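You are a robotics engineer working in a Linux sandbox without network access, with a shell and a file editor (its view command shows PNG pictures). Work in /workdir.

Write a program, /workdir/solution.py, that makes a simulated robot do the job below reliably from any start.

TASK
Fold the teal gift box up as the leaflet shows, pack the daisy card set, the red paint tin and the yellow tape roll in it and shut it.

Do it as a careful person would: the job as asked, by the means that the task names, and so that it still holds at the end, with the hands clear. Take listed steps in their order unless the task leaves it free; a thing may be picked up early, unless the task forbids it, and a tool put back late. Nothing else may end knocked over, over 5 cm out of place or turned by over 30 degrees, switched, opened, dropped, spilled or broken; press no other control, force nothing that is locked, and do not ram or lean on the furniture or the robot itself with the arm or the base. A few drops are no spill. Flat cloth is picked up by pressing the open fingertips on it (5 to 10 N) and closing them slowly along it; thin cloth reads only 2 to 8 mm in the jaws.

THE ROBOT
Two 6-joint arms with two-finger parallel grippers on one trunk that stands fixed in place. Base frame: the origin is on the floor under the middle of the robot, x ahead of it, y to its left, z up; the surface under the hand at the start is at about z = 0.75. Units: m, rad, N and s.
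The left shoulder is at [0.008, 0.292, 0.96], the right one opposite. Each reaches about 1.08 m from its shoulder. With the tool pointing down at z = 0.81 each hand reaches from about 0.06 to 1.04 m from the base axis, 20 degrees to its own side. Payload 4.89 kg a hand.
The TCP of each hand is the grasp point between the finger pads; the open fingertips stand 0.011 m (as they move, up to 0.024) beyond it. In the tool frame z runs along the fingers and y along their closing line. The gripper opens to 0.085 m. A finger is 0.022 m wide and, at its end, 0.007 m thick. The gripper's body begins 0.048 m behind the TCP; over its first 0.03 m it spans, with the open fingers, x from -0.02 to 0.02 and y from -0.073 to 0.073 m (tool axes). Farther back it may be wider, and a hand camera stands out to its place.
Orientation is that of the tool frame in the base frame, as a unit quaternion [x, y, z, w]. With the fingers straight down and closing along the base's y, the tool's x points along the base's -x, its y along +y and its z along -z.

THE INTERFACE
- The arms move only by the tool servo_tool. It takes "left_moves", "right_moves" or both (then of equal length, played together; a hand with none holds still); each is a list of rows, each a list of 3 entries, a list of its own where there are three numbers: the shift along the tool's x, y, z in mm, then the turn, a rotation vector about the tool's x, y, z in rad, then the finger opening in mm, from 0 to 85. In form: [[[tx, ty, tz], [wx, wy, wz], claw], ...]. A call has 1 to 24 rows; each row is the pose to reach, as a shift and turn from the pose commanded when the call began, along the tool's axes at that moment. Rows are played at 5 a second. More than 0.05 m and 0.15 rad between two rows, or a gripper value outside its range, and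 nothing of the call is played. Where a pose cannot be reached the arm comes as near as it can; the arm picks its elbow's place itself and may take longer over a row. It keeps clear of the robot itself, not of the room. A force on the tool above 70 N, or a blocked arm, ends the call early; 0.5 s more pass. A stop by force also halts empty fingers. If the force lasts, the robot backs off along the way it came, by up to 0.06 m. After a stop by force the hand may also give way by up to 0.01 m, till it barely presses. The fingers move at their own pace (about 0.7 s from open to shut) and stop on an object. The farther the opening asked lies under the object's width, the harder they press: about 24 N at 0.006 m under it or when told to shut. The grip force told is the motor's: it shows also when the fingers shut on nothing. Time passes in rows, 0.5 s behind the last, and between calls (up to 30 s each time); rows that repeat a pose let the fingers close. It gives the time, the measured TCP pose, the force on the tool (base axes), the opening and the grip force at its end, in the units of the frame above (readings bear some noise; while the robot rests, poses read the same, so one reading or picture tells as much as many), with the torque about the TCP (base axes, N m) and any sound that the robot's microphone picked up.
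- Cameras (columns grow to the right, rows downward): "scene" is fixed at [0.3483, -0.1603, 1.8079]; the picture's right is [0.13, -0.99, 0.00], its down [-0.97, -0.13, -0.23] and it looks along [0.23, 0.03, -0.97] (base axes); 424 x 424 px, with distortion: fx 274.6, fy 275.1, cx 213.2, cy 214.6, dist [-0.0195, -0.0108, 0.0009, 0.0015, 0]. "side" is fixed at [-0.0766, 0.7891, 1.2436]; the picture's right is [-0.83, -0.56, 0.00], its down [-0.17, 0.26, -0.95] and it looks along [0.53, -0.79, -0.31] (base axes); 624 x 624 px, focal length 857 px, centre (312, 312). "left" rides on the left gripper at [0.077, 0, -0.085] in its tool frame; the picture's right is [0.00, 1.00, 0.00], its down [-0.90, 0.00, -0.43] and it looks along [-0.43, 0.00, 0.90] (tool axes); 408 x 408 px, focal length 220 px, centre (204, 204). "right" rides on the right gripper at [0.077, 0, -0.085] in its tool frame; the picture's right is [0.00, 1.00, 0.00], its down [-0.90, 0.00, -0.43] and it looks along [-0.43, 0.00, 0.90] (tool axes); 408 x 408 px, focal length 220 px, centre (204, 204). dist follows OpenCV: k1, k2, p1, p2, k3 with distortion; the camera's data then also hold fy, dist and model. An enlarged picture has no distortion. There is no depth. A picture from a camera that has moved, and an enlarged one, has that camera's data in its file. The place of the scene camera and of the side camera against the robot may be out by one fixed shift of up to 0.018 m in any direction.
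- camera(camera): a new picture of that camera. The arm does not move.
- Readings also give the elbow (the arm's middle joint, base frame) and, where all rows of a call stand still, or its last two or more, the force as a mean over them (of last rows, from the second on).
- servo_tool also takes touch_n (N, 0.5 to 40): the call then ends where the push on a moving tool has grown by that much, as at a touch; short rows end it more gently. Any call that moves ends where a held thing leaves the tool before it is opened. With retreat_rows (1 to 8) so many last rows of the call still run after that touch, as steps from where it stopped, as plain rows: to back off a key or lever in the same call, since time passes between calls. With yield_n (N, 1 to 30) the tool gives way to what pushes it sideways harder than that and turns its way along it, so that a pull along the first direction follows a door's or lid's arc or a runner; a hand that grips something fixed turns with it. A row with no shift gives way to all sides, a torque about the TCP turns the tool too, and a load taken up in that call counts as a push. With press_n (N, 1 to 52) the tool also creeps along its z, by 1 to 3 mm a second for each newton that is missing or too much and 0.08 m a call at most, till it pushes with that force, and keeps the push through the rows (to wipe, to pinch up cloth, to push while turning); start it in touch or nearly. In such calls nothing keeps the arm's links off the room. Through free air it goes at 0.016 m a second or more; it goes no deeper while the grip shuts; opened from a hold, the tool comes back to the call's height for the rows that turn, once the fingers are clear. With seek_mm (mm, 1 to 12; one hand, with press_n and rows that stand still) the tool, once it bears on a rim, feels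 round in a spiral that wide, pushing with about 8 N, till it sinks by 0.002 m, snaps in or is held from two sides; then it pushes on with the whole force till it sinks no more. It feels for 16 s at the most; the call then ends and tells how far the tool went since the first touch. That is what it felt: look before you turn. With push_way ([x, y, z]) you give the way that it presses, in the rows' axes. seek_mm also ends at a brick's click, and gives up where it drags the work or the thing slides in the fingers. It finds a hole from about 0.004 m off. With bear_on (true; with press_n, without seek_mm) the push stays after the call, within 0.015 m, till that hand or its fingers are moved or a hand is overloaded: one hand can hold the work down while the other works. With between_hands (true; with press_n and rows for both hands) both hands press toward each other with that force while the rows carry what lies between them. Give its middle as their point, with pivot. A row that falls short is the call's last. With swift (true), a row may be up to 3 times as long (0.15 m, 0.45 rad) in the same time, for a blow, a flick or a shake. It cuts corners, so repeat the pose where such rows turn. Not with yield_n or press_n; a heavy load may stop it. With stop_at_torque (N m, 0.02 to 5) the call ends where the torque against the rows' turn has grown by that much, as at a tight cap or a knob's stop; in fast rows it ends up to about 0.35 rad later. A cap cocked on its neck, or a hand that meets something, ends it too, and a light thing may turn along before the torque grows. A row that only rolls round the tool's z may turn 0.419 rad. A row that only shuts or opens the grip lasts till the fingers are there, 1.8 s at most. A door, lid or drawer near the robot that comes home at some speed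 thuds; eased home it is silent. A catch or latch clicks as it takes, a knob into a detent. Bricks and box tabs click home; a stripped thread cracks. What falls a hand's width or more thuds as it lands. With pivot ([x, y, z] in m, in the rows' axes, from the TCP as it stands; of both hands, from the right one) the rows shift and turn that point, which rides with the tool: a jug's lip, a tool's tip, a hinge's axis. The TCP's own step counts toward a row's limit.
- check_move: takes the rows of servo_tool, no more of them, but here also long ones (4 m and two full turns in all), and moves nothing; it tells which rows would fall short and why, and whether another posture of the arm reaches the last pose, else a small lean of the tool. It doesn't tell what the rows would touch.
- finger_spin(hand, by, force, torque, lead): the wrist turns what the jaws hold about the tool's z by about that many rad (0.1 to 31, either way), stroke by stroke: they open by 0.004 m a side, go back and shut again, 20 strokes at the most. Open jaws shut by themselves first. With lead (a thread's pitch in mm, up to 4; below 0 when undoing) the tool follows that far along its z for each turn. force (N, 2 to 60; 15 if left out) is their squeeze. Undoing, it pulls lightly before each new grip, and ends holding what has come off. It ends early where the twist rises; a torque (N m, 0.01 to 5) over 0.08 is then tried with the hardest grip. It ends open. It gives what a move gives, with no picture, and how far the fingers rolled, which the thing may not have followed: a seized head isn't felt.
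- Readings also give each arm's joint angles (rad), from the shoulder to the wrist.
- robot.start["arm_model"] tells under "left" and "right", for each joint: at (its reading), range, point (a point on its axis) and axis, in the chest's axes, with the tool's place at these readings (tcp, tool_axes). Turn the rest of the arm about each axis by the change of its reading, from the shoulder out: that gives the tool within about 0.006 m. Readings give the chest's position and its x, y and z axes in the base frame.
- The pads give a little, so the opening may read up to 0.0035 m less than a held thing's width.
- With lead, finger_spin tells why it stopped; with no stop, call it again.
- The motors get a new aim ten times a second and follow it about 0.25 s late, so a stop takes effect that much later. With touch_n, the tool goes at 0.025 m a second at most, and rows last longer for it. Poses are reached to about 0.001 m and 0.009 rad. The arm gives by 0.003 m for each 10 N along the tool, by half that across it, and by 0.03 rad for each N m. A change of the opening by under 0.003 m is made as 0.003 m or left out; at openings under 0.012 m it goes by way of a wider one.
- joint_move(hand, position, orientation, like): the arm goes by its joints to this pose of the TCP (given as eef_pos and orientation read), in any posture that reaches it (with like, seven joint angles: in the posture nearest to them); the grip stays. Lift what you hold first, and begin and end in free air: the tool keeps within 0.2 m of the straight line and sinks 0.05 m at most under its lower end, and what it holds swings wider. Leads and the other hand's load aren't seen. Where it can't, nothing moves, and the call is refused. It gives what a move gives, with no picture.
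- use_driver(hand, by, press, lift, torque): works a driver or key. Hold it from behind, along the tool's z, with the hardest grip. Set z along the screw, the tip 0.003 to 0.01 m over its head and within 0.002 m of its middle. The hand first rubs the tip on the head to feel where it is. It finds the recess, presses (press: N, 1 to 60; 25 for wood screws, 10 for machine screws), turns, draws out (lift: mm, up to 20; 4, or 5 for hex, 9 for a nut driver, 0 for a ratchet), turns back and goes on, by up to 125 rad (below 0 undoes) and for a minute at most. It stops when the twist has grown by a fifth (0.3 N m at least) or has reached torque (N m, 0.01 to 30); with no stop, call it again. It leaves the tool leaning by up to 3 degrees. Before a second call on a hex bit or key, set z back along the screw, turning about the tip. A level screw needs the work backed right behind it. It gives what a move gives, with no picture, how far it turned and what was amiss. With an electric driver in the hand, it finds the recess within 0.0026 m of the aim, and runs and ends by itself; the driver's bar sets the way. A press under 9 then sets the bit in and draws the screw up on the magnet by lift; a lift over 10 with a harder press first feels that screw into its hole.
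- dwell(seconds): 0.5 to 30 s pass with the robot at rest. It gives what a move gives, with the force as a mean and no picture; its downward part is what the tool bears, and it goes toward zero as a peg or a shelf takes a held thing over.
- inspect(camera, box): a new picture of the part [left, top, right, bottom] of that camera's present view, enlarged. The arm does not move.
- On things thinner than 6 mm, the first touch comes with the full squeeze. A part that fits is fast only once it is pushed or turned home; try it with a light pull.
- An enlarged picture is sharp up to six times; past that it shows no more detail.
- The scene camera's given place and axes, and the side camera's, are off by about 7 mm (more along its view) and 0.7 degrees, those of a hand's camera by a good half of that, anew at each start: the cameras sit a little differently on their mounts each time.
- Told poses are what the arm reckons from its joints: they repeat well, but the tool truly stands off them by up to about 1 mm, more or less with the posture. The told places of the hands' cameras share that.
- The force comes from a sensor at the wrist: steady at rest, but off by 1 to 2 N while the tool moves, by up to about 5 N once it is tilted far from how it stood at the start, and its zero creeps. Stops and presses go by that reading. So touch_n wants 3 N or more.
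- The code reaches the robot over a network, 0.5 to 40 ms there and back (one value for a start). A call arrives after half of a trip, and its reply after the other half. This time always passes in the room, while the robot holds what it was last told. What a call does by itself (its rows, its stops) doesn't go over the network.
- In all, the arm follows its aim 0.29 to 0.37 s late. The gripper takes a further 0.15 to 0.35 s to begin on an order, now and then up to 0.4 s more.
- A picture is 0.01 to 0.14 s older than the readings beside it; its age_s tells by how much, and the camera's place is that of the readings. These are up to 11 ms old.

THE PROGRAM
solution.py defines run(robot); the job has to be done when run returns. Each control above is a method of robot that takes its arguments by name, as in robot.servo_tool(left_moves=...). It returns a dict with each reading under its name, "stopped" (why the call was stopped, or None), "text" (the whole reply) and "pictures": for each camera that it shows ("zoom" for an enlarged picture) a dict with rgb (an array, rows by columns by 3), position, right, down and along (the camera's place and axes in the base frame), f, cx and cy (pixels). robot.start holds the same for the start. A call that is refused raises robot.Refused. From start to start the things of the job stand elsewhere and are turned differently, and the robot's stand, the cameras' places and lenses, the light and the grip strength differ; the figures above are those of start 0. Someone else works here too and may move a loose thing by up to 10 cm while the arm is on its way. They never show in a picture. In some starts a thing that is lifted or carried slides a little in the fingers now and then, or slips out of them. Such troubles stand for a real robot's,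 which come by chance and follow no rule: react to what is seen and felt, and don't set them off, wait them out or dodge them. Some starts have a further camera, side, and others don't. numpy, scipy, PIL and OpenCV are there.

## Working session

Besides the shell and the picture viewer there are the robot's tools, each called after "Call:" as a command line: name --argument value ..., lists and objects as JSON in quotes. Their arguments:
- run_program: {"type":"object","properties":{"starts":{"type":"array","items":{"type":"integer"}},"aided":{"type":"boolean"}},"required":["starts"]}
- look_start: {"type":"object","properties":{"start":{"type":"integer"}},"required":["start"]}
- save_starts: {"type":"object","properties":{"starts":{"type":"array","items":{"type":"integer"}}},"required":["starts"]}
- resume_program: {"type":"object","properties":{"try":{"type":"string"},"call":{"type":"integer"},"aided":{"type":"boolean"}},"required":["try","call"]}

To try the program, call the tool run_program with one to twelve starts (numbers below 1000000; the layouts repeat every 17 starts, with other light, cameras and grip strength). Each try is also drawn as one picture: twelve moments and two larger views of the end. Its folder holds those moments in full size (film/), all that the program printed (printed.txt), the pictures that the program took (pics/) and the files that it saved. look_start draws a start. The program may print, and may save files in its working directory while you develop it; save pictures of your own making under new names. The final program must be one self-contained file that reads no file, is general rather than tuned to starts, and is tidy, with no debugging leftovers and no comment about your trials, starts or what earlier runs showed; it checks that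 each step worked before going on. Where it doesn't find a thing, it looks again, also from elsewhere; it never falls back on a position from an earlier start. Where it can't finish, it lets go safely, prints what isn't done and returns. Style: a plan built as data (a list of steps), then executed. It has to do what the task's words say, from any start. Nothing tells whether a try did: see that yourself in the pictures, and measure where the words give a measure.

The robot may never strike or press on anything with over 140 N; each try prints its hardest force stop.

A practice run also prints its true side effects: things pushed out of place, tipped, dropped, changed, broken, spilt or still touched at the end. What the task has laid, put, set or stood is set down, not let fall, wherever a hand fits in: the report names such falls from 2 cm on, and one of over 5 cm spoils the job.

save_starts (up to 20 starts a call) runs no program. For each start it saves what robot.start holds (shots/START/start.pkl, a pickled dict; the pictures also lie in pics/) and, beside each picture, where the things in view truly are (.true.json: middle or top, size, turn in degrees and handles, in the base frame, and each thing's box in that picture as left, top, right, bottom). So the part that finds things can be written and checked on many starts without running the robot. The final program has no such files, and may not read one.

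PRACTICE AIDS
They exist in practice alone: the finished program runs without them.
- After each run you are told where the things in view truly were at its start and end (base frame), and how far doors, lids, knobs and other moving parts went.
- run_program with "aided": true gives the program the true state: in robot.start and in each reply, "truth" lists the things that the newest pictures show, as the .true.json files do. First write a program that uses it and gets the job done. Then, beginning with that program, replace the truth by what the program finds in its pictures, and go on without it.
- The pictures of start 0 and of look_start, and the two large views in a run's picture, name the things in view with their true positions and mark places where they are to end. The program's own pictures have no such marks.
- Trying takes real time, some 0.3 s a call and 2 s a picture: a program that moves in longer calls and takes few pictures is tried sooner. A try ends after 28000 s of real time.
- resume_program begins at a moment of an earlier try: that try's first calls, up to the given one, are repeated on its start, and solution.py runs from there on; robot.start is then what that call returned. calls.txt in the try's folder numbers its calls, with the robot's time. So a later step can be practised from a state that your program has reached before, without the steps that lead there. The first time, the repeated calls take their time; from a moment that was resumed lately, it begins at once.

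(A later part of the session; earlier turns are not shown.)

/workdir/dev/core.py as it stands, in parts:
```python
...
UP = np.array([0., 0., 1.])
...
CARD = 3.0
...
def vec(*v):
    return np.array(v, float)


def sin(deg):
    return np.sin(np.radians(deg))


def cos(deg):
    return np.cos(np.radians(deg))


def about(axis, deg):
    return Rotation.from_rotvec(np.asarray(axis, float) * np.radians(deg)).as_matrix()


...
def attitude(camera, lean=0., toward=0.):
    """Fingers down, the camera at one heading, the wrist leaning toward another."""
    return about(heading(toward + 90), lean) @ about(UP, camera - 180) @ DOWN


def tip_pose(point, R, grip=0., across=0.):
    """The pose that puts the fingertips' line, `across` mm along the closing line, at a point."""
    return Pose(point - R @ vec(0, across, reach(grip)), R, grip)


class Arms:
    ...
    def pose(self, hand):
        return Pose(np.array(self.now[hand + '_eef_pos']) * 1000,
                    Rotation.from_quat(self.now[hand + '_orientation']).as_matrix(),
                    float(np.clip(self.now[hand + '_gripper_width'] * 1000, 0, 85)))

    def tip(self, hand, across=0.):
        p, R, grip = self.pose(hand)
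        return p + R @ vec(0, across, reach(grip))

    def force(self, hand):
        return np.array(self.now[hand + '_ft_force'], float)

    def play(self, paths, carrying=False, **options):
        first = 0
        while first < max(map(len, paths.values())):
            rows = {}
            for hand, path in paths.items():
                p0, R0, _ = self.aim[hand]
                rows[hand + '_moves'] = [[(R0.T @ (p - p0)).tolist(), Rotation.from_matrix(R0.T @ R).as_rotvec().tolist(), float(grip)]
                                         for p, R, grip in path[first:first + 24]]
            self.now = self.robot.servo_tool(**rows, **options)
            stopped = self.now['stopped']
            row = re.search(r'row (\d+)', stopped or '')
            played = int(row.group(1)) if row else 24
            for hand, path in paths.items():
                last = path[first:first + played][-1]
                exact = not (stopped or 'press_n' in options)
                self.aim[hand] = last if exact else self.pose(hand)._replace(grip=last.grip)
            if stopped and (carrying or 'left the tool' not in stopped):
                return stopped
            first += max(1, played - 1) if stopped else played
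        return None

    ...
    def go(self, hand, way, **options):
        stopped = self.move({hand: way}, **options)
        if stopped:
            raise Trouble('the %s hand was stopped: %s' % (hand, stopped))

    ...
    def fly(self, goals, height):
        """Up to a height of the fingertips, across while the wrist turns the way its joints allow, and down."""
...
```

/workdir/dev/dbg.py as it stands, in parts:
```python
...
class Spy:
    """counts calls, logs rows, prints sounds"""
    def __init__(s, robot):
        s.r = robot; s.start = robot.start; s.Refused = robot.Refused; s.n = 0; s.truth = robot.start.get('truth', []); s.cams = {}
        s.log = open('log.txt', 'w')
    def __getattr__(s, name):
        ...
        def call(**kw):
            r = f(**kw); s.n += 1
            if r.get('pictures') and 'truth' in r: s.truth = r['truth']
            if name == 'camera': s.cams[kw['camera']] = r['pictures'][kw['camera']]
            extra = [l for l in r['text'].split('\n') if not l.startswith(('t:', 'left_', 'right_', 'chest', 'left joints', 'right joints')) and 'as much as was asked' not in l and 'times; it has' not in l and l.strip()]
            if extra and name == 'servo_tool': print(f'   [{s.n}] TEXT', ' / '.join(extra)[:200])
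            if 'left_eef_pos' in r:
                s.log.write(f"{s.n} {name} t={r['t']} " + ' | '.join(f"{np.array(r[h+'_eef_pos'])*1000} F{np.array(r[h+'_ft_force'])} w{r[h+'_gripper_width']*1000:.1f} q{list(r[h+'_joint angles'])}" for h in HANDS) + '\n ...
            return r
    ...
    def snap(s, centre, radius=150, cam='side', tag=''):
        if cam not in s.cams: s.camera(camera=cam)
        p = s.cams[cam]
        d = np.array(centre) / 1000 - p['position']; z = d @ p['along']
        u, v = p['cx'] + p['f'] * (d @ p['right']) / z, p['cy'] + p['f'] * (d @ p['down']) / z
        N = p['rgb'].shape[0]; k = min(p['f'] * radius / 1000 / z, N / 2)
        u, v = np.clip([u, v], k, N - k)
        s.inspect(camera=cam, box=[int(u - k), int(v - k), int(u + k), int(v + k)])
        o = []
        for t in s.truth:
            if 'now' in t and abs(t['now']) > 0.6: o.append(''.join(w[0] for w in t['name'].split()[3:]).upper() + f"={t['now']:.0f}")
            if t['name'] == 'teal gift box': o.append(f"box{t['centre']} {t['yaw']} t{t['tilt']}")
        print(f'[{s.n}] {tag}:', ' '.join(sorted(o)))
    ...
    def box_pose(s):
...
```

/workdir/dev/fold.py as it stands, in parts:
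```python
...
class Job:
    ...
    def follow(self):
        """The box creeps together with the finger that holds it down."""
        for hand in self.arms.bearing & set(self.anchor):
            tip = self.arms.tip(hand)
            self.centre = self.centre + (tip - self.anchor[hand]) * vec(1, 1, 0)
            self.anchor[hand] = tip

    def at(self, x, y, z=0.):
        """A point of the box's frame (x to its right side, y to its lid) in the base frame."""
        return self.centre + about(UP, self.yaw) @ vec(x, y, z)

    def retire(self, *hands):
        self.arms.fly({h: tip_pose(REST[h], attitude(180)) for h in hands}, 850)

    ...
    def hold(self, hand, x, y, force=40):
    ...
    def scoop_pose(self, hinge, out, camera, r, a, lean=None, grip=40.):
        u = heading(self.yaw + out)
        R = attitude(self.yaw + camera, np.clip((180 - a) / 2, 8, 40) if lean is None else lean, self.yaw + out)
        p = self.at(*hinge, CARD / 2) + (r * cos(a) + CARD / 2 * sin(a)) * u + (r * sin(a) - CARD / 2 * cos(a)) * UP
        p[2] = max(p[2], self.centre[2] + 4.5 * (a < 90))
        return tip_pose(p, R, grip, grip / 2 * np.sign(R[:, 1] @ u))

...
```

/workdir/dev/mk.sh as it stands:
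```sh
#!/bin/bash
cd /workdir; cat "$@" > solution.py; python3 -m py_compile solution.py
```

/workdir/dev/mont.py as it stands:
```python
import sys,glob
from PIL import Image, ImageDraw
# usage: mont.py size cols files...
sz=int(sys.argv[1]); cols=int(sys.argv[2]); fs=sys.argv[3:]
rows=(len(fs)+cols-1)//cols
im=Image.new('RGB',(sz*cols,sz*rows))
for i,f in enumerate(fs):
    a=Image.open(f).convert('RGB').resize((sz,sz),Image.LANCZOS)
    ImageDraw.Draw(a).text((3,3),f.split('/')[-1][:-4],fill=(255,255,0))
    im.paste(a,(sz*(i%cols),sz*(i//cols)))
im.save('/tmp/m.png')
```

```bash
cd /workdir
cat > dev/lid.py <<'E'

    def on_lid(self, slope, point, R, grip, across=0.):
        """A pose given in the frame of the raised lid: x across, y away from the back wall's crease, z to its inside."""
        L = about(UP, self.yaw) @ about((1, 0, 0), slope)
        return tip_pose(self.at(0, 69.1, 1.5) + L @ point, L @ R, grip, across)

    def raise_back(self, look):
        A = self.arms
        def pinch(tilt, grip):
            T = about(UP, self.yaw) @ about((1, 0, 0), tilt)
            return tip_pose(self.at(0, -70.6) + T @ vec(0, 5, 18), T @ attitude(180), grip)
        scoop = lambda r, a: self.scoop_pose((0, 69.1), 90, 180, r, a, min(45, 90 - a), 50)
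        A.fly({'right': pinch(0, 36), 'left': scoop(225, 0)}, 850)
        A.grip('right', 0)
        A.go('right', pinch(7, 0), turn=3, hold=1); look('tilted')
        A.go('left', scoop(178, 0), step=15)
        A.go('right', [pinch(1, 0), pinch(1, 36)], turn=3, hold=3)
        self.hold('right', 0, 10); look('held')
        A.go('left', [scoop(176 - a / 5, a) for a in np.linspace(5, 98, 14)], hold=1); look('up %s' % A.force('left'))
        A.go('left', [scoop(160, a) for a in np.linspace(90, 40, 6)] + [scoop(230, 40)]); look('rest')

    def lid_flap(self, side):
        """Crease, its axis and the way out from it for a wing (side -1 or 1) or the flap (0), and how the hand comes at it."""
        if side:
            return vec(87 * side, 135, 0), vec(0, -side, 0), vec(side, 0, 0), about(UP, -35 * side) @ attitude(180, 90, 90)
        return vec(0, 167, 0), vec(1, 0, 0), vec(0, 1, 0), attitude(180, 90, 90)

    def bend(self, side, look):
        A = self.arms
        root, axis, out, R = self.lid_flap(side)
        r, angle, sink = (18, 128, 0) if side else (5, 112, 22)
        def pose(a, grip, back=0.):
            T = about(axis, a)
            return self.on_lid(50 - sink * max(0, a - 40) / 72, root + T @ (r * out - back * R[:, 2]), T @ R, grip)
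        A.fly({'left': pose(0, 64, 50)}, 960)
        A.go('left', pose(0, 64), step=15)
        A.grip('left', 0); look('pinch %.1f' % A.pose('left').grip)
        A.go('left', [pose(a, 0) for a in np.linspace(0, angle, 19)], turn=8.4, hold=1); look('bent %s' % A.force('left'))
        A.go('left', [pose(a, 0) for a in np.linspace(angle, 65, 9)], turn=8.4)
        A.go('left', pose(65, 30), hold=3)
        A.go('left', pose(65, 30, 45), step=15); look('rest')

    def squeeze(self, side, look, r=23.):
        A = self.arms
        root, axis, out, R = self.lid_flap(side)
        def pose(a, slope=68., spare=0., back=0.):
            cant = min(48, (180 - a) / 2)
            T = about(axis, -cant)
            touch = about(axis, a) @ (r * out - CARD / 2 * UP)
            grip = (touch[2] + CARD / 2) / cos(cant)
            middle = touch + T @ (9 * abs(side) * out - grip / 2 * UP - back * R[:, 2])
            return self.on_lid(slope, root + middle, T @ R, max(0, grip + spare))
        A.fly({'left': pose(55, 50, 50, 45)}, 960)
        A.go('left', [pose(55, 50, 50), pose(50, spare=6)], step=12, hold=1); look('set')
        A.go('left', [pose(a) for a in np.linspace(60, 100, 5)], step=6, hold=1); look('100')
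        A.go('left', [pose(a) for a in np.linspace(110, 160, 6)] + [pose(172, spare=-9)], step=6, hold=4); look('shut %.1f' % A.pose('left').grip)
        A.go('left', [pose(a, spare=4) for a in (150, 125, 100)] + [pose(80, 55, 30), pose(80, 55, 30, 45)], step=12); look('rest')
E
cat > dev/e23.py <<'E'

def run(robot):
    spy = Spy(robot); J = Job(spy); A = J.arms
    spy.keep = ('BW', 'L', 'LF', 'LLW', 'RLW')
    spy.camera(camera='scene'); J.centre, J.yaw = spy.box_pose(); print(J.centre, J.yaw)
    look = lambda tag: spy.snap(J.at(0, 120, 80), 170, tag=tag)
    J.raise_back(look)
    for side in (-1, 1, 0):
        J.follow(); J.bend(side, look); J.squeeze(side, look)
E
python3 - <<'E'
s=open('dev/dbg.py').read()
s=s.replace("""            if 'now' in t and abs(t['now']) > 0.6: o.append(''.join(w[0] for w in t['name'].split()[3:]).upper() + f"={t['now']:.0f}")""","""            k = ''.join(w[0] for w in t['name'].split()[3:]).upper()
            if 'now' in t and abs(t['now']) > 0.6 and (not s.keep or k in s.keep): o.append(k + f"={t['now']:.0f}")""")
s=s.replace("s.cams = {}\n","s.cams = {}; s.keep = None\n")
open('dev/dbg.py','w').write(s)
E
dev/mk.sh dev/core.py dev/dbg.py dev/fold.py dev/lid.py dev/e23.py; tail -2 runs/033_start9/calls.txt
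```

```text
165 297.7 s servo_tool
166 297.7 s inspect
```

Call:
resume_program --try "033_start9" --call 166 --aided true

```text
start 9: the program ran to its end; ended at 427 s after 74 calls; force stops 0; side effects: gift box is still touched; picture: runs/035_start9/film.png
truly, at the start (base frame, m): teal gift box middle [0.614, -0.215, 0.751], turned -87.0 degrees; daisy card set middle [0.406, -0.076, 0.759], turned -8.0 degrees; teal gift box inside top [0.616, -0.215, 0.753], turned -87.0 degrees; red paint tin middle [0.681, 0.016, 0.76], turned 17.0 degrees; yellow tape roll middle [0.62, -0.418, 0.759], turned 82.0 degrees; teal gift box right front ear middle [0.531, -0.331, 0.751], turned to 0.0 degrees (shut 90.0, open 0.0); teal gift box right side middle [0.621, -0.326, 0.751], turned to 0.0 degrees (shut 90.0, open 0.0); teal gift box right back ear middle [0.708, -0.32, 0.751], turned to 0.0 degrees (shut 90.0, open 0.0); teal gift box front wall middle [0.526, -0.221, 0.751], turned to -0.0 degrees (shut 90.0, open 0.0); teal gift box wall top middle [0.504, -0.222, 0.751], turned to -0.0 degrees (shut 90.0, open 0.0); teal gift box inner wall middle [0.482, -0.223, 0.751], turned to 0.0 degrees (shut 90.0, open 0.0); teal gift box left side middle [0.607, -0.105, 0.751], turned to 0.0 degrees (shut 90.0, open 0.0); teal gift box left front ear middle [0.518, -0.111, 0.751], turned to 0.0 degrees (shut 90.0, open 0.0); leaflet middle [0.84, -0.6, 0.883], turned -101.0 degrees; teal gift box left back ear middle [0.695, -0.1, 0.751], turned to 0.0 degrees (shut 90.0, open 0.0); teal gift box back wall middle [0.702, -0.21, 0.751], turned to -0.0 degrees (shut 90.0, open 0.0)
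truly, at the end (base frame, m): teal gift box middle [0.559, 0.044, 0.751], turned -2.0 degrees; teal gift box inside top [0.559, 0.046, 0.753], turned -2.0 degrees; yellow tape roll middle [0.62, -0.418, 0.759], turned 82.0 degrees; teal gift box inner wall middle [0.557, -0.018, 0.771], turned to 87.7 degrees (shut 90.0, open 0.0); teal gift box wall top middle [0.556, -0.022, 0.789], turned to 91.2 degrees (shut 90.0, open 0.0); teal gift box front wall middle [0.556, -0.025, 0.771], turned to 89.2 degrees (shut 90.0, open 0.0); teal gift box back wall middle [0.562, 0.128, 0.764], turned to 39.6 degrees (shut 90.0, open 0.0); teal gift box left side middle [0.467, 0.048, 0.771], turned to 89.7 degrees (shut 90.0, open 0.0); teal gift box left front ear middle [0.488, -0.019, 0.771], turned to 89.5 degrees (shut 90.0, open 0.0); teal gift box right side middle [0.65, 0.041, 0.771], turned to 89.7 degrees (shut 90.0, open 0.0); teal gift box lid flap middle [0.566, 0.251, 0.868], turned to 1.4 degrees (shut 90.0, open 0.0); teal gift box left back ear middle [0.491, 0.113, 0.77], turned to 87.7 degrees (shut 90.0, open 0.0); teal gift box right front ear middle [0.624, -0.024, 0.771], turned to 89.5 degrees (shut 90.0, open 0.0); teal gift box right back ear middle [0.631, 0.107, 0.77], turned to 90.6 degrees (shut 90.0, open 0.0); teal gift box lid middle [0.564, 0.192, 0.817], turned to 0.5 degrees (shut 90.0, open 0.0); teal gift box left lid wing middle [0.463, 0.197, 0.819], turned to 0.0 degrees (shut 90.0, open 0.0)
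truly, parts that move: teal gift box right front ear turns from 90 (shut) to 0 (open) degrees: 0 at the start, 0 to 90 on the way, 89.5 at the end; teal gift box right side turns from 90 (shut) to 0 (open) degrees: 0 at the start, 0 to 89.7 on the way, 89.7 at the end; teal gift box right back ear turns from 90 (shut) to 0 (open) degrees: 0 at the start, 0 to 90.7 on the way, 90.6 at the end; teal gift box front wall turns from 90 (shut) to 0 (open) degrees: -0 at the start, -0 to 90.8 on the way, 89.2 at the end; teal gift box wall top turns from 90 (shut) to 0 (open) degrees: -0 at the start, -0 to 95.1 on the way, 91.2 at the end; teal gift box inner wall turns from 90 (shut) to 0 (open) degrees: 0 at the start, 0 to 122.8 on the way, 87.7 at the end; teal gift box left side turns from 90 (shut) to 0 (open) degrees: 0 at the start, 0 to 89.7 on the way, 89.7 at the end; teal gift box left front ear turns from 90 (shut) to 0 (open) degrees: 0 at the start, 0 to 90 on the way, 89.5 at the end
[559.6  46.4 750. ] -2.1429869768057963
[6] tilted: box[0.559, 0.046, 0.761] -2.0 t7
[13] held: BW=3 L=3 box[0.56, 0.045, 0.751] -2.0 t0
[15] up [-0.6  1.4  0.4]: BW=89 L=10 LF=2 box[0.56, 0.045, 0.751] -2.0 t0
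[17] rest: BW=40 LF=2 box[0.56, 0.045, 0.751] -2.0 t0
   [18] TEXT left hand out of reach, approached as far as the arm can: row 9 (row 9: the arm would meet the robot's body; short by 0.029 m and 0.0 rad)
[21] pinch 0.0: BW=40 LF=2 box[0.56, 0.044, 0.751] -2.0 t0
[23] bent [-0.4  0.   1.1]: BW=40 LF=1 box[0.56, 0.044, 0.751] -2.0 t0
[27] rest: BW=40 LF=1 box[0.56, 0.044, 0.751] -2.0 t0
[30] set: BW=40 LF=1 box[0.56, 0.044, 0.751] -2.0 t0
[32] 100: BW=40 LF=1 box[0.559, 0.044, 0.751] -2.0 t0
[34] shut 0.0: BW=40 LF=1 box[0.559, 0.044, 0.751] -2.0 t0
[36] rest: BW=40 LF=1 box[0.559, 0.044, 0.751] -2.0 t0
[40] pinch 0.0: BW=40 LF=1 box[0.559, 0.044, 0.751] -2.0 t0
[42] bent [ 0.4 -0.4 -0.6]: BW=40 LF=1 box[0.559, 0.044, 0.751] -2.0 t0
[46] rest: BW=40 LF=1 box[0.559, 0.044, 0.751] -2.0 t0
[49] set: BW=40 LF=1 box[0.559, 0.044, 0.751] -2.0 t0
[51] 100: BW=40 LF=1 box[0.559, 0.044, 0.751] -2.0 t0
[53] shut 0.0: BW=40 LF=1 box[0.559, 0.044, 0.751] -2.0 t0
[55] rest: BW=40 LF=1 box[0.559, 0.044, 0.751] -2.0 t0
[59] pinch 0.0: BW=40 LF=1 box[0.559, 0.044, 0.751] -2.0 t0
[61] bent [ 0.2  1.2 -2.5]: BW=40 LF=1 box[0.559, 0.044, 0.751] -2.0 t0
[65] rest: BW=40 LF=1 box[0.559, 0.044, 0.751] -2.0 t0
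[68] set: BW=40 LF=1 box[0.559, 0.044, 0.751] -2.0 t0
[70] 100: BW=40 LF=1 box[0.559, 0.044, 0.751] -2.0 t0
[72] shut 0.0: BW=40 LF=1 box[0.559, 0.044, 0.751] -2.0 t0
[74] rest: BW=40 LF=1 box[0.559, 0.044, 0.751] -2.0 t0
```

```bash
cd /workdir; P=runs/035_start9/pics; ls $P | grep zoom.png | tr '\n' ' '; awk '$1>=16 && $1<=30' runs/035_start9/log.txt | cut -d'|' -f1; F=($(ls $P/*zoom.png)); python3 dev/mont.py 420 3 ${F[0]} ${F[2]} ${F[4]} ${F[5]} ${F[11]} ${F[18]}
```

```text
207_zoom.png 213_zoom.png 221_zoom.png 223_zoom.png 225_zoom.png 230_zoom.png 232_zoom.png 236_zoom.png 240_zoom.png 242_zoom.png 244_zoom.png 246_zoom.png 250_zoom.png 253_zoom.png 257_zoom.png 260_zoom.png 262_zoom.png 264_zoom.png 267_zoom.png 271_zoom.png 273_zoom.png 277_zoom.png 281_zoom.png 283_zoom.png 285_zoom.png 287_zoom.png 16 servo_tool t=328.9 [568.4 289.9 930.1] F[ 1.  -1.1  0.5] w49.6 q[-0.34, 0.223, 0.0, 2.002, 1.874, 0.857, -0.51] 
18 servo_tool t=331.4 [422.5 244.1 964.4] F[ 1.  -0.8 -1.2] w64.7 q[-0.422, -0.461, 0.0, 2.777, 2.74, 0.761, -0.047] 
19 servo_tool t=332.8 [450.3 216.2 932.3] F[ 0.4 -0.4 -1.6] w64.7 q[-0.253, -0.056, 0.0, 2.749, 3.259, 0.841, 0.157] 
20 servo_tool t=335.3 [449.8 215.6 933. ] F[ 0.8 -0.8 -1.6] w0.0 q[-0.253, -0.058, 0.0, 2.751, 3.259, 0.841, 0.157] 
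22 servo_tool t=339.9 [497.3 198.3 952.7] F[-0.4  0.   1.1] w0.0 q[0.093, 0.215, 0.0, 1.792, 1.649, 1.377, 2.121] 
24 servo_tool t=342.4 [464.5 196.3 955.3] F[ 0.4  0.3 -0.5] w0.0 q[0.159, -0.113, 0.0, 2.283, 2.436, 1.478, 1.353] 
25 servo_tool t=344.4 [464.  196.3 954.8] F[ 0.5  0.3 -0.4] w29.9 q[0.161, -0.112, 0.0, 2.279, 2.426, 1.48, 1.353] 
26 servo_tool t=345.6 [453.8 202.6 997.8] F[ 0.6  0.1 -1.3] w29.9 q[0.143, -0.213, 0.0, 2.236, 2.279, 1.466, 1.337] 
28 servo_tool t=350.3 [447.9 254.8 943.2] F[ 1.7 -1.3 -0.7] w79.5 q[-0.599, -0.136, 0.0, 2.59, 1.93, 0.419, -1.656] 
29 servo_tool t=352.7 [456.6 186.3 957.7] F[ 1.1 -0.8 -1.3] w33.6 q[-0.244, -0.126, 0.0, 2.594, 2.742, 0.675, -0.904] 
```

View /tmp/m.png

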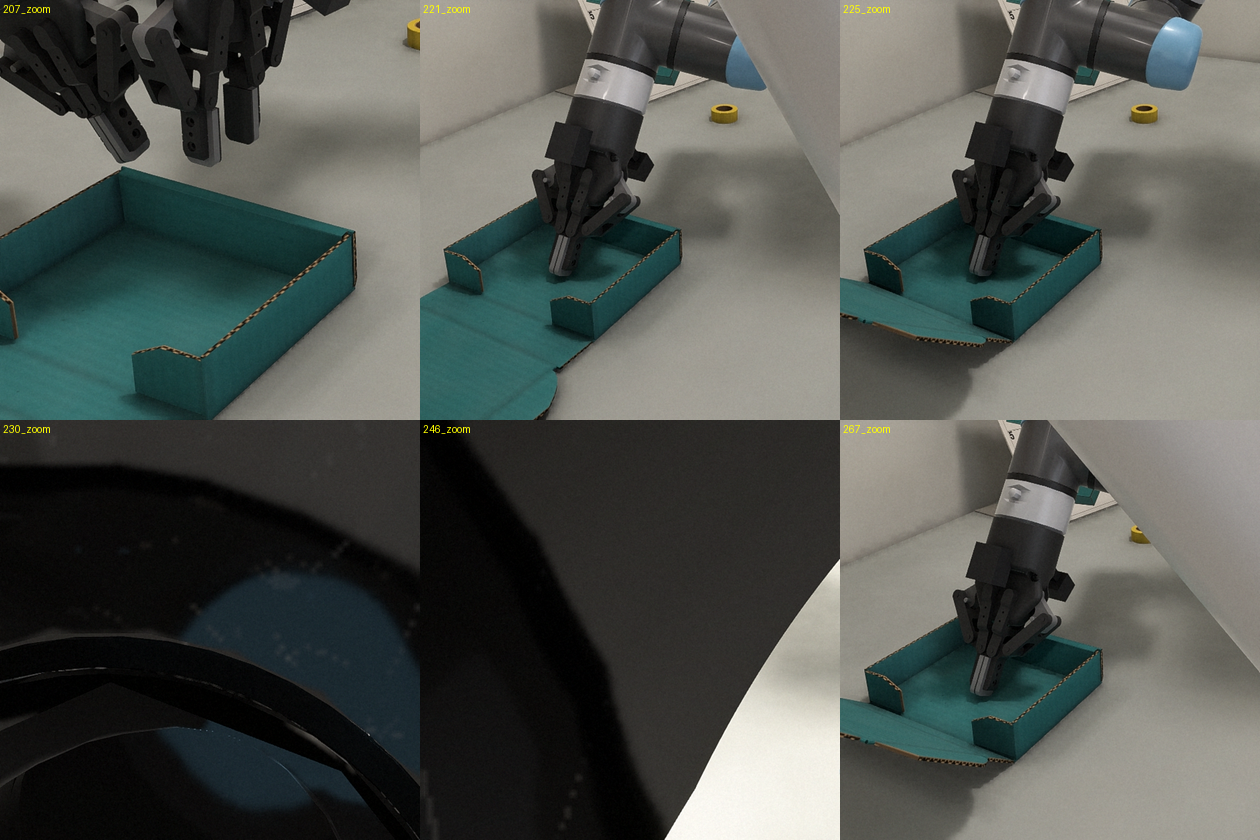

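```bash
cd /workdir
cat > dev/dry.py <<'E'
# offline dry run: fake robot with IK; usage: python3 dev/dry.py 'code using J'
import sys,pickle,numpy as np
from scipy.spatial.transform import Rotation as Ro
S=pickle.load(open('/workdir/shots/9/start.pkl','rb'))
def fk(h,q):
    m=S['arm_model'][h]; R=np.eye(3); t=np.zeros(3); P=[];Ax=[]
    for i in range(7):
        a=R@np.array(m['axis'][i]); p=R@np.array(m['point'][i])+t; P.append(p); Ax.append(a)
        r=Ro.from_rotvec(a*(q[i]-m['at'][i])).as_matrix(); R=r@R; t=r@(t-p)+p
    return R@np.array(m['tcp'])+t+[0,0,.96], R@np.array(m['tool_axes']).T, np.array(P)+[0,0,.96], np.array(Ax)
def ik(h,q,p,R):
    q=np.array(q,float)
    for it in range(30):
        p0,R0,P,Ax=fk(h,q); e=np.r_[p-p0,Ro.from_matrix(R@R0.T).as_rotvec()]
        if np.abs(e).max()<1e-4: break
        Jc=np.r_[np.cross(Ax,p0-P).T,Ax.T]; dq=Jc.T@np.linalg.solve(Jc@Jc.T+1e-5*np.eye(6),e); q+=dq*min(1,.3/np.abs(dq).max())
    return q,np.abs(e).max()
class Fake:
    Refused=Exception
    def __init__(s):
        s.start=dict(S); s.now=dict(S); s.q={h:np.array(S[h+'_joint angles']) for h in('left','right')}; s.reset(); s.t=0
    def reset(s): s.tr={h:[] for h in s.q}
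    def report(s,tag):
        for h,t in s.tr.items():
            if t:
                t=np.array(t); print(f'{tag:10s}{h:6s} t={s.t:.0f} q2>{t[:,1].min():.2f} q4 {t[:,3].min():.2f}..{t[:,3].max():.2f} q5 {t[:,4].min():.2f}..{t[:,4].max():.2f} q6 {t[:,5].min():.2f}..{t[:,5].max():.2f} q7 {t[:,6].min():.2f}..{t[:,6].max():.2f} err {t[:,7].max():.3f} wrist x<{t[:,8].max():.2f} y>{t[:,9].min():.2f} z>{t[:,10].min():.2f} gap {t[:,11].min():.2f}')
        s.reset()
    def servo_tool(s,**kw):
        n=dict(s.now); n['stopped']=None; n['text']='click'
        for h in s.q:
            rows=kw.get(h+'_moves')
            if not rows: continue
            p0=np.array(s.now[h+'_eef_pos']); R0=Ro.from_quat(s.now[h+'_orientation']).as_matrix()
            for sh,w,g in rows:
                p=p0+R0@np.array(sh)/1000; R=R0@Ro.from_rotvec(w).as_matrix()
                s.q[h],e=ik(h,s.q[h],p,R); P=fk(h,s.q[h])[2][4:]
                o='left' if h=='right' else 'right'; po,_,Po,_=fk(o,s.q[o]); Po=np.r_[Po[4:],[(Po[6]+po)/2]]
                gap=np.linalg.norm(np.r_[P,[(P[2]+p)/2]][:,None]-Po[None],axis=2).min()
                s.tr[h].append(np.r_[s.q[h],e,P[:,0].max(),P[:,1].min(),P[:,2].min(),gap])
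            n[h+'_eef_pos']=p; n[h+'_orientation']=Ro.from_matrix(R).as_quat(); n[h+'_gripper_width']=g/1000; n[h+'_joint angles']=s.q[h]
        s.t+=.5+.2*max(len(kw.get(h+'_moves',[])) for h in s.q)
        if 'touch_n' in kw: n['stopped']='touch in row %d'%len(kw.get('left_moves') or kw.get('right_moves'))
        s.now=n; return n
src=open('/workdir/solution.py').read(); exec(src)
F=Fake(); J=Job(F); A=J.arms; look=lambda *a:None
exec(sys.argv[1])
E
python3 - <<'E'
s=open('dev/core.py').read()
s=s.replace("exact = not (stopped or 'press_n' in options)","exact = not (stopped or 'press_n' in options or 'out of reach' in self.now['text'])")
open('dev/core.py','w').write(s)
E
dev/mk.sh dev/core.py dev/dbg.py dev/fold.py dev/lid.py dev/e23.py
python3 dev/dry.py '
for c in ((560,50),(590,0)):
  J.centre=vec(*c,750); J.retire("left","right"); F.reset()
  J.raise_back(look); F.report("back")
  for s in (-1,1,0):
    J.bend(s,look); F.report("bend%d"%s); J.squeeze(s,look); F.report("sq%d"%s)
'; grep -h "out of reach" -r runs/035_start9/printed.txt
```

```text
back      left   t=29 q2>-0.03 q4 1.65..2.15 q5 1.90..2.30 q6 0.82..1.70 q7 -0.60..0.44 err 0.000 wrist x<0.56 y>0.05 z>0.89 gap 0.13
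back      right  t=29 q2>-0.03 q4 1.66..2.05 q5 2.02..2.76 q6 1.09..1.57 q7 -1.13..0.47 err 0.000 wrist x<0.56 y>-0.37 z>0.89 gap 0.33
bend-1    left   t=44 q2>-0.54 q4 1.91..2.91 q5 1.77..3.80 q6 0.78..1.50 q7 -0.49..2.15 err 0.000 wrist x<0.56 y>0.21 z>0.96 gap 0.24
sq-1      left   t=58 q2>-0.36 q4 2.27..2.73 q5 1.85..3.50 q6 0.36..1.48 q7 -1.61..1.39 err 0.000 wrist x<0.41 y>0.22 z>0.91 gap 0.26
bend1     left   t=74 q2>-0.26 q4 0.87..2.67 q5 0.91..2.79 q6 0.45..1.49 q7 -1.99..-0.51 err 0.000 wrist x<0.79 y>0.21 z>0.96 gap 0.24
sq1       left   t=88 q2>0.50 q4 1.20..1.45 q5 0.91..1.63 q6 0.71..1.42 q7 -1.16..0.40 err 0.000 wrist x<0.74 y>0.22 z>0.91 gap 0.26
bend0     left   t=103 q2>0.11 q4 1.27..2.10 q5 1.02..2.21 q6 0.78..2.35 q7 -0.37..0.59 err 0.000 wrist x<0.72 y>0.09 z>0.94 gap 0.16
sq0       left   t=117 q2>0.09 q4 1.75..2.11 q5 0.83..2.26 q6 0.37..1.86 q7 -1.50..0.27 err 0.000 wrist x<0.56 y>0.17 z>0.89 gap 0.24
back      left   t=149 q2>-0.03 q4 1.46..2.08 q5 1.92..2.38 q6 0.80..1.69 q7 -0.46..0.49 err 0.000 wrist x<0.59 y>0.00 z>0.89 gap 0.13
back      right  t=149 q2>-0.03 q4 1.68..2.05 q5 2.02..2.70 q6 1.07..1.57 q7 -1.24..0.38 err 0.000 wrist x<0.59 y>-0.37 z>0.89 gap 0.33
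bend-1    left   t=163 q2>-0.20 q4 1.78..2.77 q5 1.82..3.83 q6 0.81..1.51 q7 -0.34..2.23 err 0.000 wrist x<0.59 y>0.16 z>0.95 gap 0.24
sq-1      left   t=178 q2>-0.17 q4 2.15..2.68 q5 2.36..3.63 q6 0.36..1.51 q7 -1.05..1.50 err 0.000 wrist x<0.44 y>0.17 z>0.91 gap 0.26
bend1     left   t=193 q2>-0.01 q4 0.67..2.63 q5 0.85..2.99 q6 0.45..1.50 q7 -1.91..-0.46 err 0.000 wrist x<0.82 y>0.16 z>0.96 gap 0.24
sq1       left   t=208 q2>0.61 q4 1.02..1.33 q5 0.91..1.58 q6 0.64..1.41 q7 -1.10..0.49 err 0.000 wrist x<0.77 y>0.17 z>0.91 gap 0.26
bend0     left   t=223 q2>0.18 q4 1.17..2.01 q5 1.04..2.24 q6 0.72..2.33 q7 -0.23..0.65 err 0.000 wrist x<0.75 y>0.05 z>0.94 gap 0.16
sq0       left   t=237 q2>0.18 q4 1.60..2.04 q5 0.82..2.31 q6 0.27..1.86 q7 -1.48..0.34 err 0.000 wrist x<0.59 y>0.13 z>0.89 gap 0.24
   [18] TEXT left hand out of reach, approached as far as the arm can: row 9 (row 9: the arm would meet the robot's body; short by 0.029 m and 0.0 rad)
```

```bash
cd /workdir; python3 - <<'E'
s=open('dev/lid.py').read()
s=s.replace("about(UP, -35 * side)","about(UP, -20 * side)")
s=s.replace("""        r, angle, sink = (18, 128, 0) if side else (5, 112, 22)
        def pose(a, grip, back=0.):
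            T = about(axis, a)
            return self.on_lid(50 - sink * max(0, a - 40) / 72, root + T @ (r * out - back * R[:, 2]), T @ R, grip)
        A.fly({'left': pose(0, 64, 50)}, 960)
        A.go('left', pose(0, 64), step=15)
        A.grip('left', 0); look('pinch %.1f' % A.pose('left').grip)
""","""        r, angle, slopes = (20, 120, (62, 62)) if side else (5, 112, (62, 26))
        def pose(a, grip, back=0., lag=0.):
            T = about(axis, a)
            slope = np.interp(a, (35, angle), slopes)
            return self.on_lid(slope, root + T @ (r * out - back * R[:, 2] - lag * UP), T @ R, grip)
        lag = root[1] * sin(62 - 44)
        A.fly({'left': pose(0, 70, 45, lag)}, 930)
        A.go('left', [pose(0, 70, 8, lag), pose(0, 24)], step=12)
        A.grip('left', 0); look('pinch %.1f' % A.pose('left').grip)
""")
s=s.replace("""        A.go('left', pose(65, 30), hold=3)
        A.go('left', pose(65, 30, 45), step=15); look('rest')""","""        A.go('left', pose(65, 26), hold=3)
        A.go('left', pose(65, 26, 45), step=15); look('rest')""")
s=s.replace("(9 * abs(side) * out","(10 * abs(side) * out")
s=s.replace("A.fly({'left': pose(55, 50, 50, 45)}, 960)","A.fly({'left': pose(55, 48, 50, 45)}, 930)").replace("pose(55, 50, 50), pose(50","pose(55, 48, 50), pose(50")
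s=s.replace("slope=68.","slope=70.")
open('dev/lid.py','w').write(s)
E
dev/mk.sh dev/core.py dev/dbg.py dev/fold.py dev/lid.py dev/e23.py
python3 dev/dry.py '
for c in ((560,45),(585,10)):
  J.centre=vec(*c,750); J.retire("left","right"); F.reset()
  J.raise_back(look); F.reset()
  for s in (-1,1,0):
    J.bend(s,look); F.report("bend%d"%s); J.squeeze(s,look); F.report("sq%d"%s)
'
```

```text
bend-1    left   t=44 q2>-0.34 q4 2.01..2.64 q5 1.86..2.95 q6 0.84..1.44 q7 -0.48..2.19 err 0.000 wrist x<0.56 y>0.18 z>0.99 gap 0.23
sq-1      left   t=58 q2>-0.20 q4 2.23..2.59 q5 2.00..2.90 q6 0.57..1.43 q7 -1.43..1.37 err 0.000 wrist x<0.44 y>0.20 z>0.93 gap 0.25
bend1     left   t=74 q2>-0.15 q4 1.29..2.52 q5 1.45..2.43 q6 0.68..1.44 q7 -1.90..-0.19 err 0.000 wrist x<0.74 y>0.18 z>0.99 gap 0.23
sq1       left   t=89 q2>0.46 q4 1.46..1.65 q5 1.39..1.83 q6 0.71..1.39 q7 -1.07..0.67 err 0.000 wrist x<0.70 y>0.20 z>0.93 gap 0.25
bend0     left   t=104 q2>0.12 q4 1.54..2.07 q5 1.52..2.19 q6 0.81..2.32 q7 -0.22..0.56 err 0.000 wrist x<0.69 y>0.10 z>0.94 gap 0.17
sq0       left   t=119 q2>0.13 q4 1.73..2.11 q5 0.83..2.26 q6 0.36..1.95 q7 -1.57..0.36 err 0.000 wrist x<0.56 y>0.14 z>0.88 gap 0.23
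bend-1    left   t=166 q2>-0.20 q4 1.90..2.56 q5 1.94..3.03 q6 0.82..1.45 q7 -0.37..2.25 err 0.000 wrist x<0.59 y>0.15 z>0.99 gap 0.23
sq-1      left   t=180 q2>-0.09 q4 2.13..2.54 q5 2.29..2.93 q6 0.56..1.45 q7 -1.19..1.44 err 0.000 wrist x<0.46 y>0.16 z>0.93 gap 0.25
bend1     left   t=196 q2>-0.03 q4 1.18..2.47 q5 1.43..2.54 q6 0.67..1.44 q7 -1.84..-0.14 err 0.000 wrist x<0.76 y>0.15 z>0.99 gap 0.23
sq1       left   t=210 q2>0.53 q4 1.33..1.56 q5 1.42..1.83 q6 0.68..1.38 q7 -1.02..0.74 err 0.000 wrist x<0.73 y>0.16 z>0.93 gap 0.25
bend0     left   t=226 q2>0.19 q4 1.46..1.99 q5 1.54..2.22 q6 0.79..2.31 q7 -0.13..0.61 err 0.000 wrist x<0.72 y>0.07 z>0.94 gap 0.17
sq0       left   t=240 q2>0.21 q4 1.61..2.05 q5 0.80..2.30 q6 0.28..1.94 q7 -1.57..0.41 err 0.000 wrist x<0.59 y>0.10 z>0.88 gap 0.23
```

```bash
cd /workdir; cat > dev/e23.py <<'E'

def run(robot):
    spy = Spy(robot); J = Job(spy); A = J.arms; A.bearing.add('right'); J.anchor['right'] = A.tip('right')
    spy.keep = ('BW', 'L', 'LF', 'LLW', 'RLW')
    spy.camera(camera='scene'); J.centre, J.yaw = spy.box_pose(); print(J.centre, J.yaw)
    def look(tag):
        spy.snap(J.at(0, 130, 100), 140, tag=tag)
    for side in (-1, 1, 0):
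        J.follow(); J.bend(side, look); J.squeeze(side, look)
    J.retire('left'); look('end')
E
dev/mk.sh dev/core.py dev/dbg.py dev/fold.py dev/lid.py dev/e23.py; sed -n 181,185p runs/035_start9/calls.txt
```

```text
181 325.3 s inspect
182 328.9 s servo_tool
183 328.9 s inspect
184 331.4 s servo_tool
185 332.8 s servo_tool
```

Call:
resume_program --try "035_start9" --call 183 --aided true

```text
start 9: the program ran to its end; ended at 434 s after 62 calls; force stops 0; side effects: gift box is still touched; picture: runs/036_start9/film.png
truly, at the start (base frame, m): teal gift box middle [0.614, -0.215, 0.751], turned -87.0 degrees; daisy card set middle [0.406, -0.076, 0.759], turned -8.0 degrees; teal gift box inside top [0.616, -0.215, 0.753], turned -87.0 degrees; red paint tin middle [0.681, 0.016, 0.76], turned 17.0 degrees; yellow tape roll middle [0.62, -0.418, 0.759], turned 82.0 degrees; teal gift box right front ear middle [0.531, -0.331, 0.751], turned to 0.0 degrees (shut 90.0, open 0.0); teal gift box right side middle [0.621, -0.326, 0.751], turned to 0.0 degrees (shut 90.0, open 0.0); teal gift box right back ear middle [0.708, -0.32, 0.751], turned to 0.0 degrees (shut 90.0, open 0.0); teal gift box front wall middle [0.526, -0.221, 0.751], turned to -0.0 degrees (shut 90.0, open 0.0); teal gift box wall top middle [0.504, -0.222, 0.751], turned to -0.0 degrees (shut 90.0, open 0.0); teal gift box inner wall middle [0.482, -0.223, 0.751], turned to 0.0 degrees (shut 90.0, open 0.0); teal gift box left side middle [0.607, -0.105, 0.751], turned to 0.0 degrees (shut 90.0, open 0.0); teal gift box left front ear middle [0.518, -0.111, 0.751], turned to 0.0 degrees (shut 90.0, open 0.0); leaflet middle [0.84, -0.6, 0.883], turned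 -101.0 degrees; teal gift box left back ear middle [0.695, -0.1, 0.751], turned to 0.0 degrees (shut 90.0, open 0.0); teal gift box back wall middle [0.702, -0.21, 0.751], turned to -0.0 degrees (shut 90.0, open 0.0)
truly, at the end (base frame, m): teal gift box middle [0.559, 0.043, 0.751], turned -3.0 degrees; teal gift box inside top [0.559, 0.045, 0.753], turned -3.0 degrees; yellow tape roll middle [0.62, -0.418, 0.759], turned 82.0 degrees; teal gift box inner wall middle [0.556, -0.019, 0.771], turned to 87.7 degrees (shut 90.0, open 0.0); teal gift box wall top middle [0.555, -0.023, 0.789], turned to 91.2 degrees (shut 90.0, open 0.0); teal gift box front wall middle [0.555, -0.026, 0.771], turned to 89.2 degrees (shut 90.0, open 0.0); teal gift box back wall middle [0.564, 0.127, 0.763], turned to 38.6 degrees (shut 90.0, open 0.0); teal gift box left side middle [0.468, 0.049, 0.771], turned to 89.7 degrees (shut 90.0, open 0.0); teal gift box right side middle [0.651, 0.038, 0.771], turned to 89.7 degrees (shut 90.0, open 0.0); teal gift box left back ear middle [0.494, 0.114, 0.77], turned to 87.6 degrees (shut 90.0, open 0.0); teal gift box right back ear middle [0.633, 0.104, 0.77], turned to 90.6 degrees (shut 90.0, open 0.0); teal gift box lid middle [0.567, 0.169, 0.833], turned to 26.7 degrees (shut 90.0, open 0.0); teal gift box left lid wing middle [0.481, 0.162, 0.842], turned to 96.7 degrees (shut 90.0, open 0.0); teal gift box right lid wing middle [0.668, 0.164, 0.836], turned to -1.2 degrees (shut 90.0, open 0.0); teal gift box lid flap middle [0.568, 0.182, 0.898], turned to 89.1 degrees (shut 90.0, open 0.0)
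truly, parts that move: teal gift box right front ear turns from 90 (shut) to 0 (open) degrees: 0 at the start, 0 to 0 on the way, 0 at the end; teal gift box right side turns from 90 (shut) to 0 (open) degrees: 0 at the start, 0 to 89.7 on the way, 89.7 at the end; teal gift box right back ear turns from 90 (shut) to 0 (open) degrees: 0 at the start, 0 to 90.6 on the way, 90.6 at the end; teal gift box front wall turns from 90 (shut) to 0 (open) degrees: -0 at the start, -0 to 89.4 on the way, 89.2 at the end; teal gift box wall top turns from 90 (shut) to 0 (open) degrees: -0 at the start, -0 to 93.5 on the way, 91.2 at the end; teal gift box inner wall turns from 90 (shut) to 0 (open) degrees: 0 at the start, 0 to 87.7 on the way, 87.7 at the end; teal gift box left side turns from 90 (shut) to 0 (open) degrees: 0 at the start, 0 to 89.7 on the way, 89.7 at the end; teal gift box left front ear turns from 90 (shut) to 0 (open) degrees: 0 at the start, 0 to 0 on the way, 0 at the end
[559.8  44.6 750. ] -2.293121445509933
[6] pinch 2.9: BW=60 L=3 LF=1 box[0.56, 0.044, 0.751] -2.0 t0
[8] bent [-2.7  0.9  2.8]: BW=60 L=2 LF=1 LLW=120 box[0.56, 0.044, 0.751] -2.0 t0
[12] rest: BW=39 LF=1 LLW=61 box[0.56, 0.044, 0.751] -2.0 t0
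[15] set: BW=64 L=3 LF=-58 LLW=61 box[0.56, 0.04, 0.751] -1.0 t0
[17] 100: BW=67 L=4 LF=-66 LLW=84 box[0.562, 0.043, 0.751] -3.0 t0
[19] shut 5.2: BW=66 L=7 LF=-44 LLW=172 box[0.562, 0.043, 0.751] -3.0 t0
[21] rest: BW=51 L=2 LF=-38 LLW=97 box[0.562, 0.043, 0.751] -4.0 t0
[25] pinch 0.0: BW=20 L=51 LF=-44 LLW=97 RLW=3 box[0.561, 0.042, 0.751] -4.0 t0
   [26] TEXT stopped in row 6 (left hand): the held thing left the tool; the commanded pose is now the measured one
[28] bent [0.5 0.2 0. ]: BW=28 L=26 LF=-44 LLW=97 RLW=1 box[0.561, 0.042, 0.751] -4.0 t0
[32] rest: BW=28 L=26 LF=-44 LLW=97 RLW=1 box[0.561, 0.042, 0.751] -4.0 t0
[35] set: BW=47 L=28 LF=-44 LLW=97 box[0.56, 0.042, 0.751] -4.0 t0
[37] 100: BW=47 L=30 LF=-37 LLW=97 RLW=-2 box[0.56, 0.042, 0.751] -4.0 t0
[39] shut 6.1: BW=49 L=26 LF=-17 LLW=97 RLW=-3 box[0.56, 0.043, 0.751] -4.0 t0
[41] rest: BW=39 L=26 LF=-36 LLW=97 RLW=-1 box[0.56, 0.043, 0.751] -4.0 t0
[45] pinch 3.2: BW=36 L=33 LF=-7 LLW=97 RLW=-1 box[0.56, 0.043, 0.751] -4.0 t0
[47] bent [ 1.8 -6.5 -4.5]: BW=16 L=10 LF=110 LLW=97 RLW=-1 box[0.559, 0.043, 0.751] -4.0 t0
[51] rest: BW=28 L=23 LF=52 LLW=97 RLW=-1 box[0.559, 0.043, 0.751] -3.0 t0
[54] set: BW=47 L=28 LF=52 LLW=97 RLW=-1 box[0.559, 0.043, 0.751] -3.0 t0
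[56] 100: BW=42 L=32 LF=68 LLW=97 RLW=-1 box[0.559, 0.043, 0.751] -3.0 t0
[58] shut 6.1: BW=46 L=32 LF=170 LLW=97 RLW=-1 box[0.559, 0.043, 0.751] -3.0 t0
[60] rest: BW=39 L=27 LF=89 LLW=97 RLW=-1 box[0.559, 0.043, 0.751] -3.0 t0
[62] end: BW=39 L=27 LF=89 LLW=97 RLW=-1 box[0.559, 0.043, 0.751] -3.0 t0
```

```bash
cd /workdir; P=runs/036_start9/pics; F=($(ls $P/*zoom.png)); echo ${#F[@]}; python3 dev/mont.py 420 3 ${F[-20]} ${F[-19]} ${F[-18]} ${F[-16]} ${F[-15]} ${F[-1]}
```

```text
23
```

View /tmp/m.png

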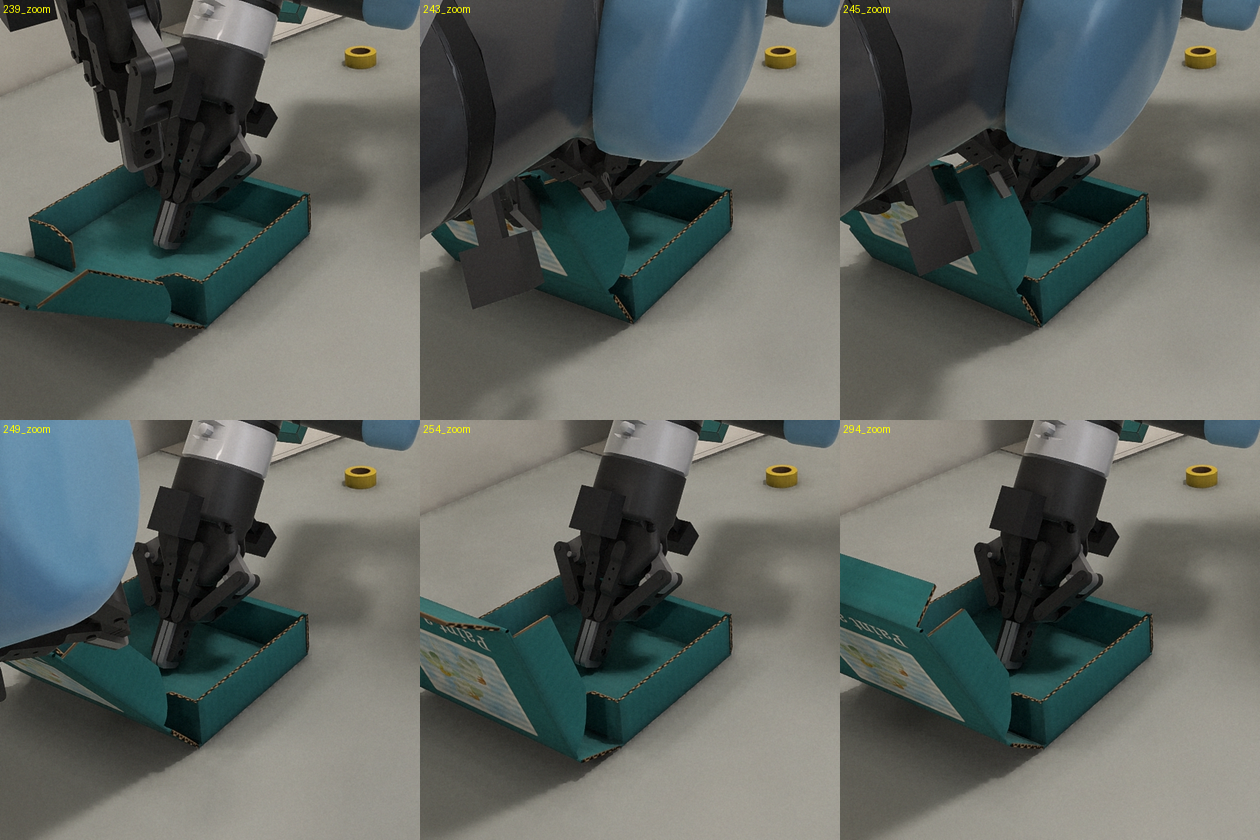

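```bash
cd /workdir; P=runs/036_start9/pics; python3 dev/mont.py 620 2 $P/243_zoom.png $P/247_zoom.png;  awk '$1>=11 && $1<=19' runs/036_start9/log.txt | cut -d'|' -f1 | cut -d'q' -f1
```

```text
11 servo_tool t=346.1 [459.6 177.3 946.3] F[ 0.3 -0.1 -0.6] w26.1 
13 servo_tool t=350.4 [458.2 260.  885. ] F[1.1 7.8 6.5] w81.2 
14 servo_tool t=353.0 [460.6 177.4 896.9] F[ 0.3 -0.2 -0.6] w33.1 
16 servo_tool t=354.9 [474.9 172.6 898.7] F[-7.9  1.2  0.2] w31.9 
18 servo_tool t=358.3 [480.2 170.4 900.3] F[-9.4  0.4  1.8] w5.2 
```

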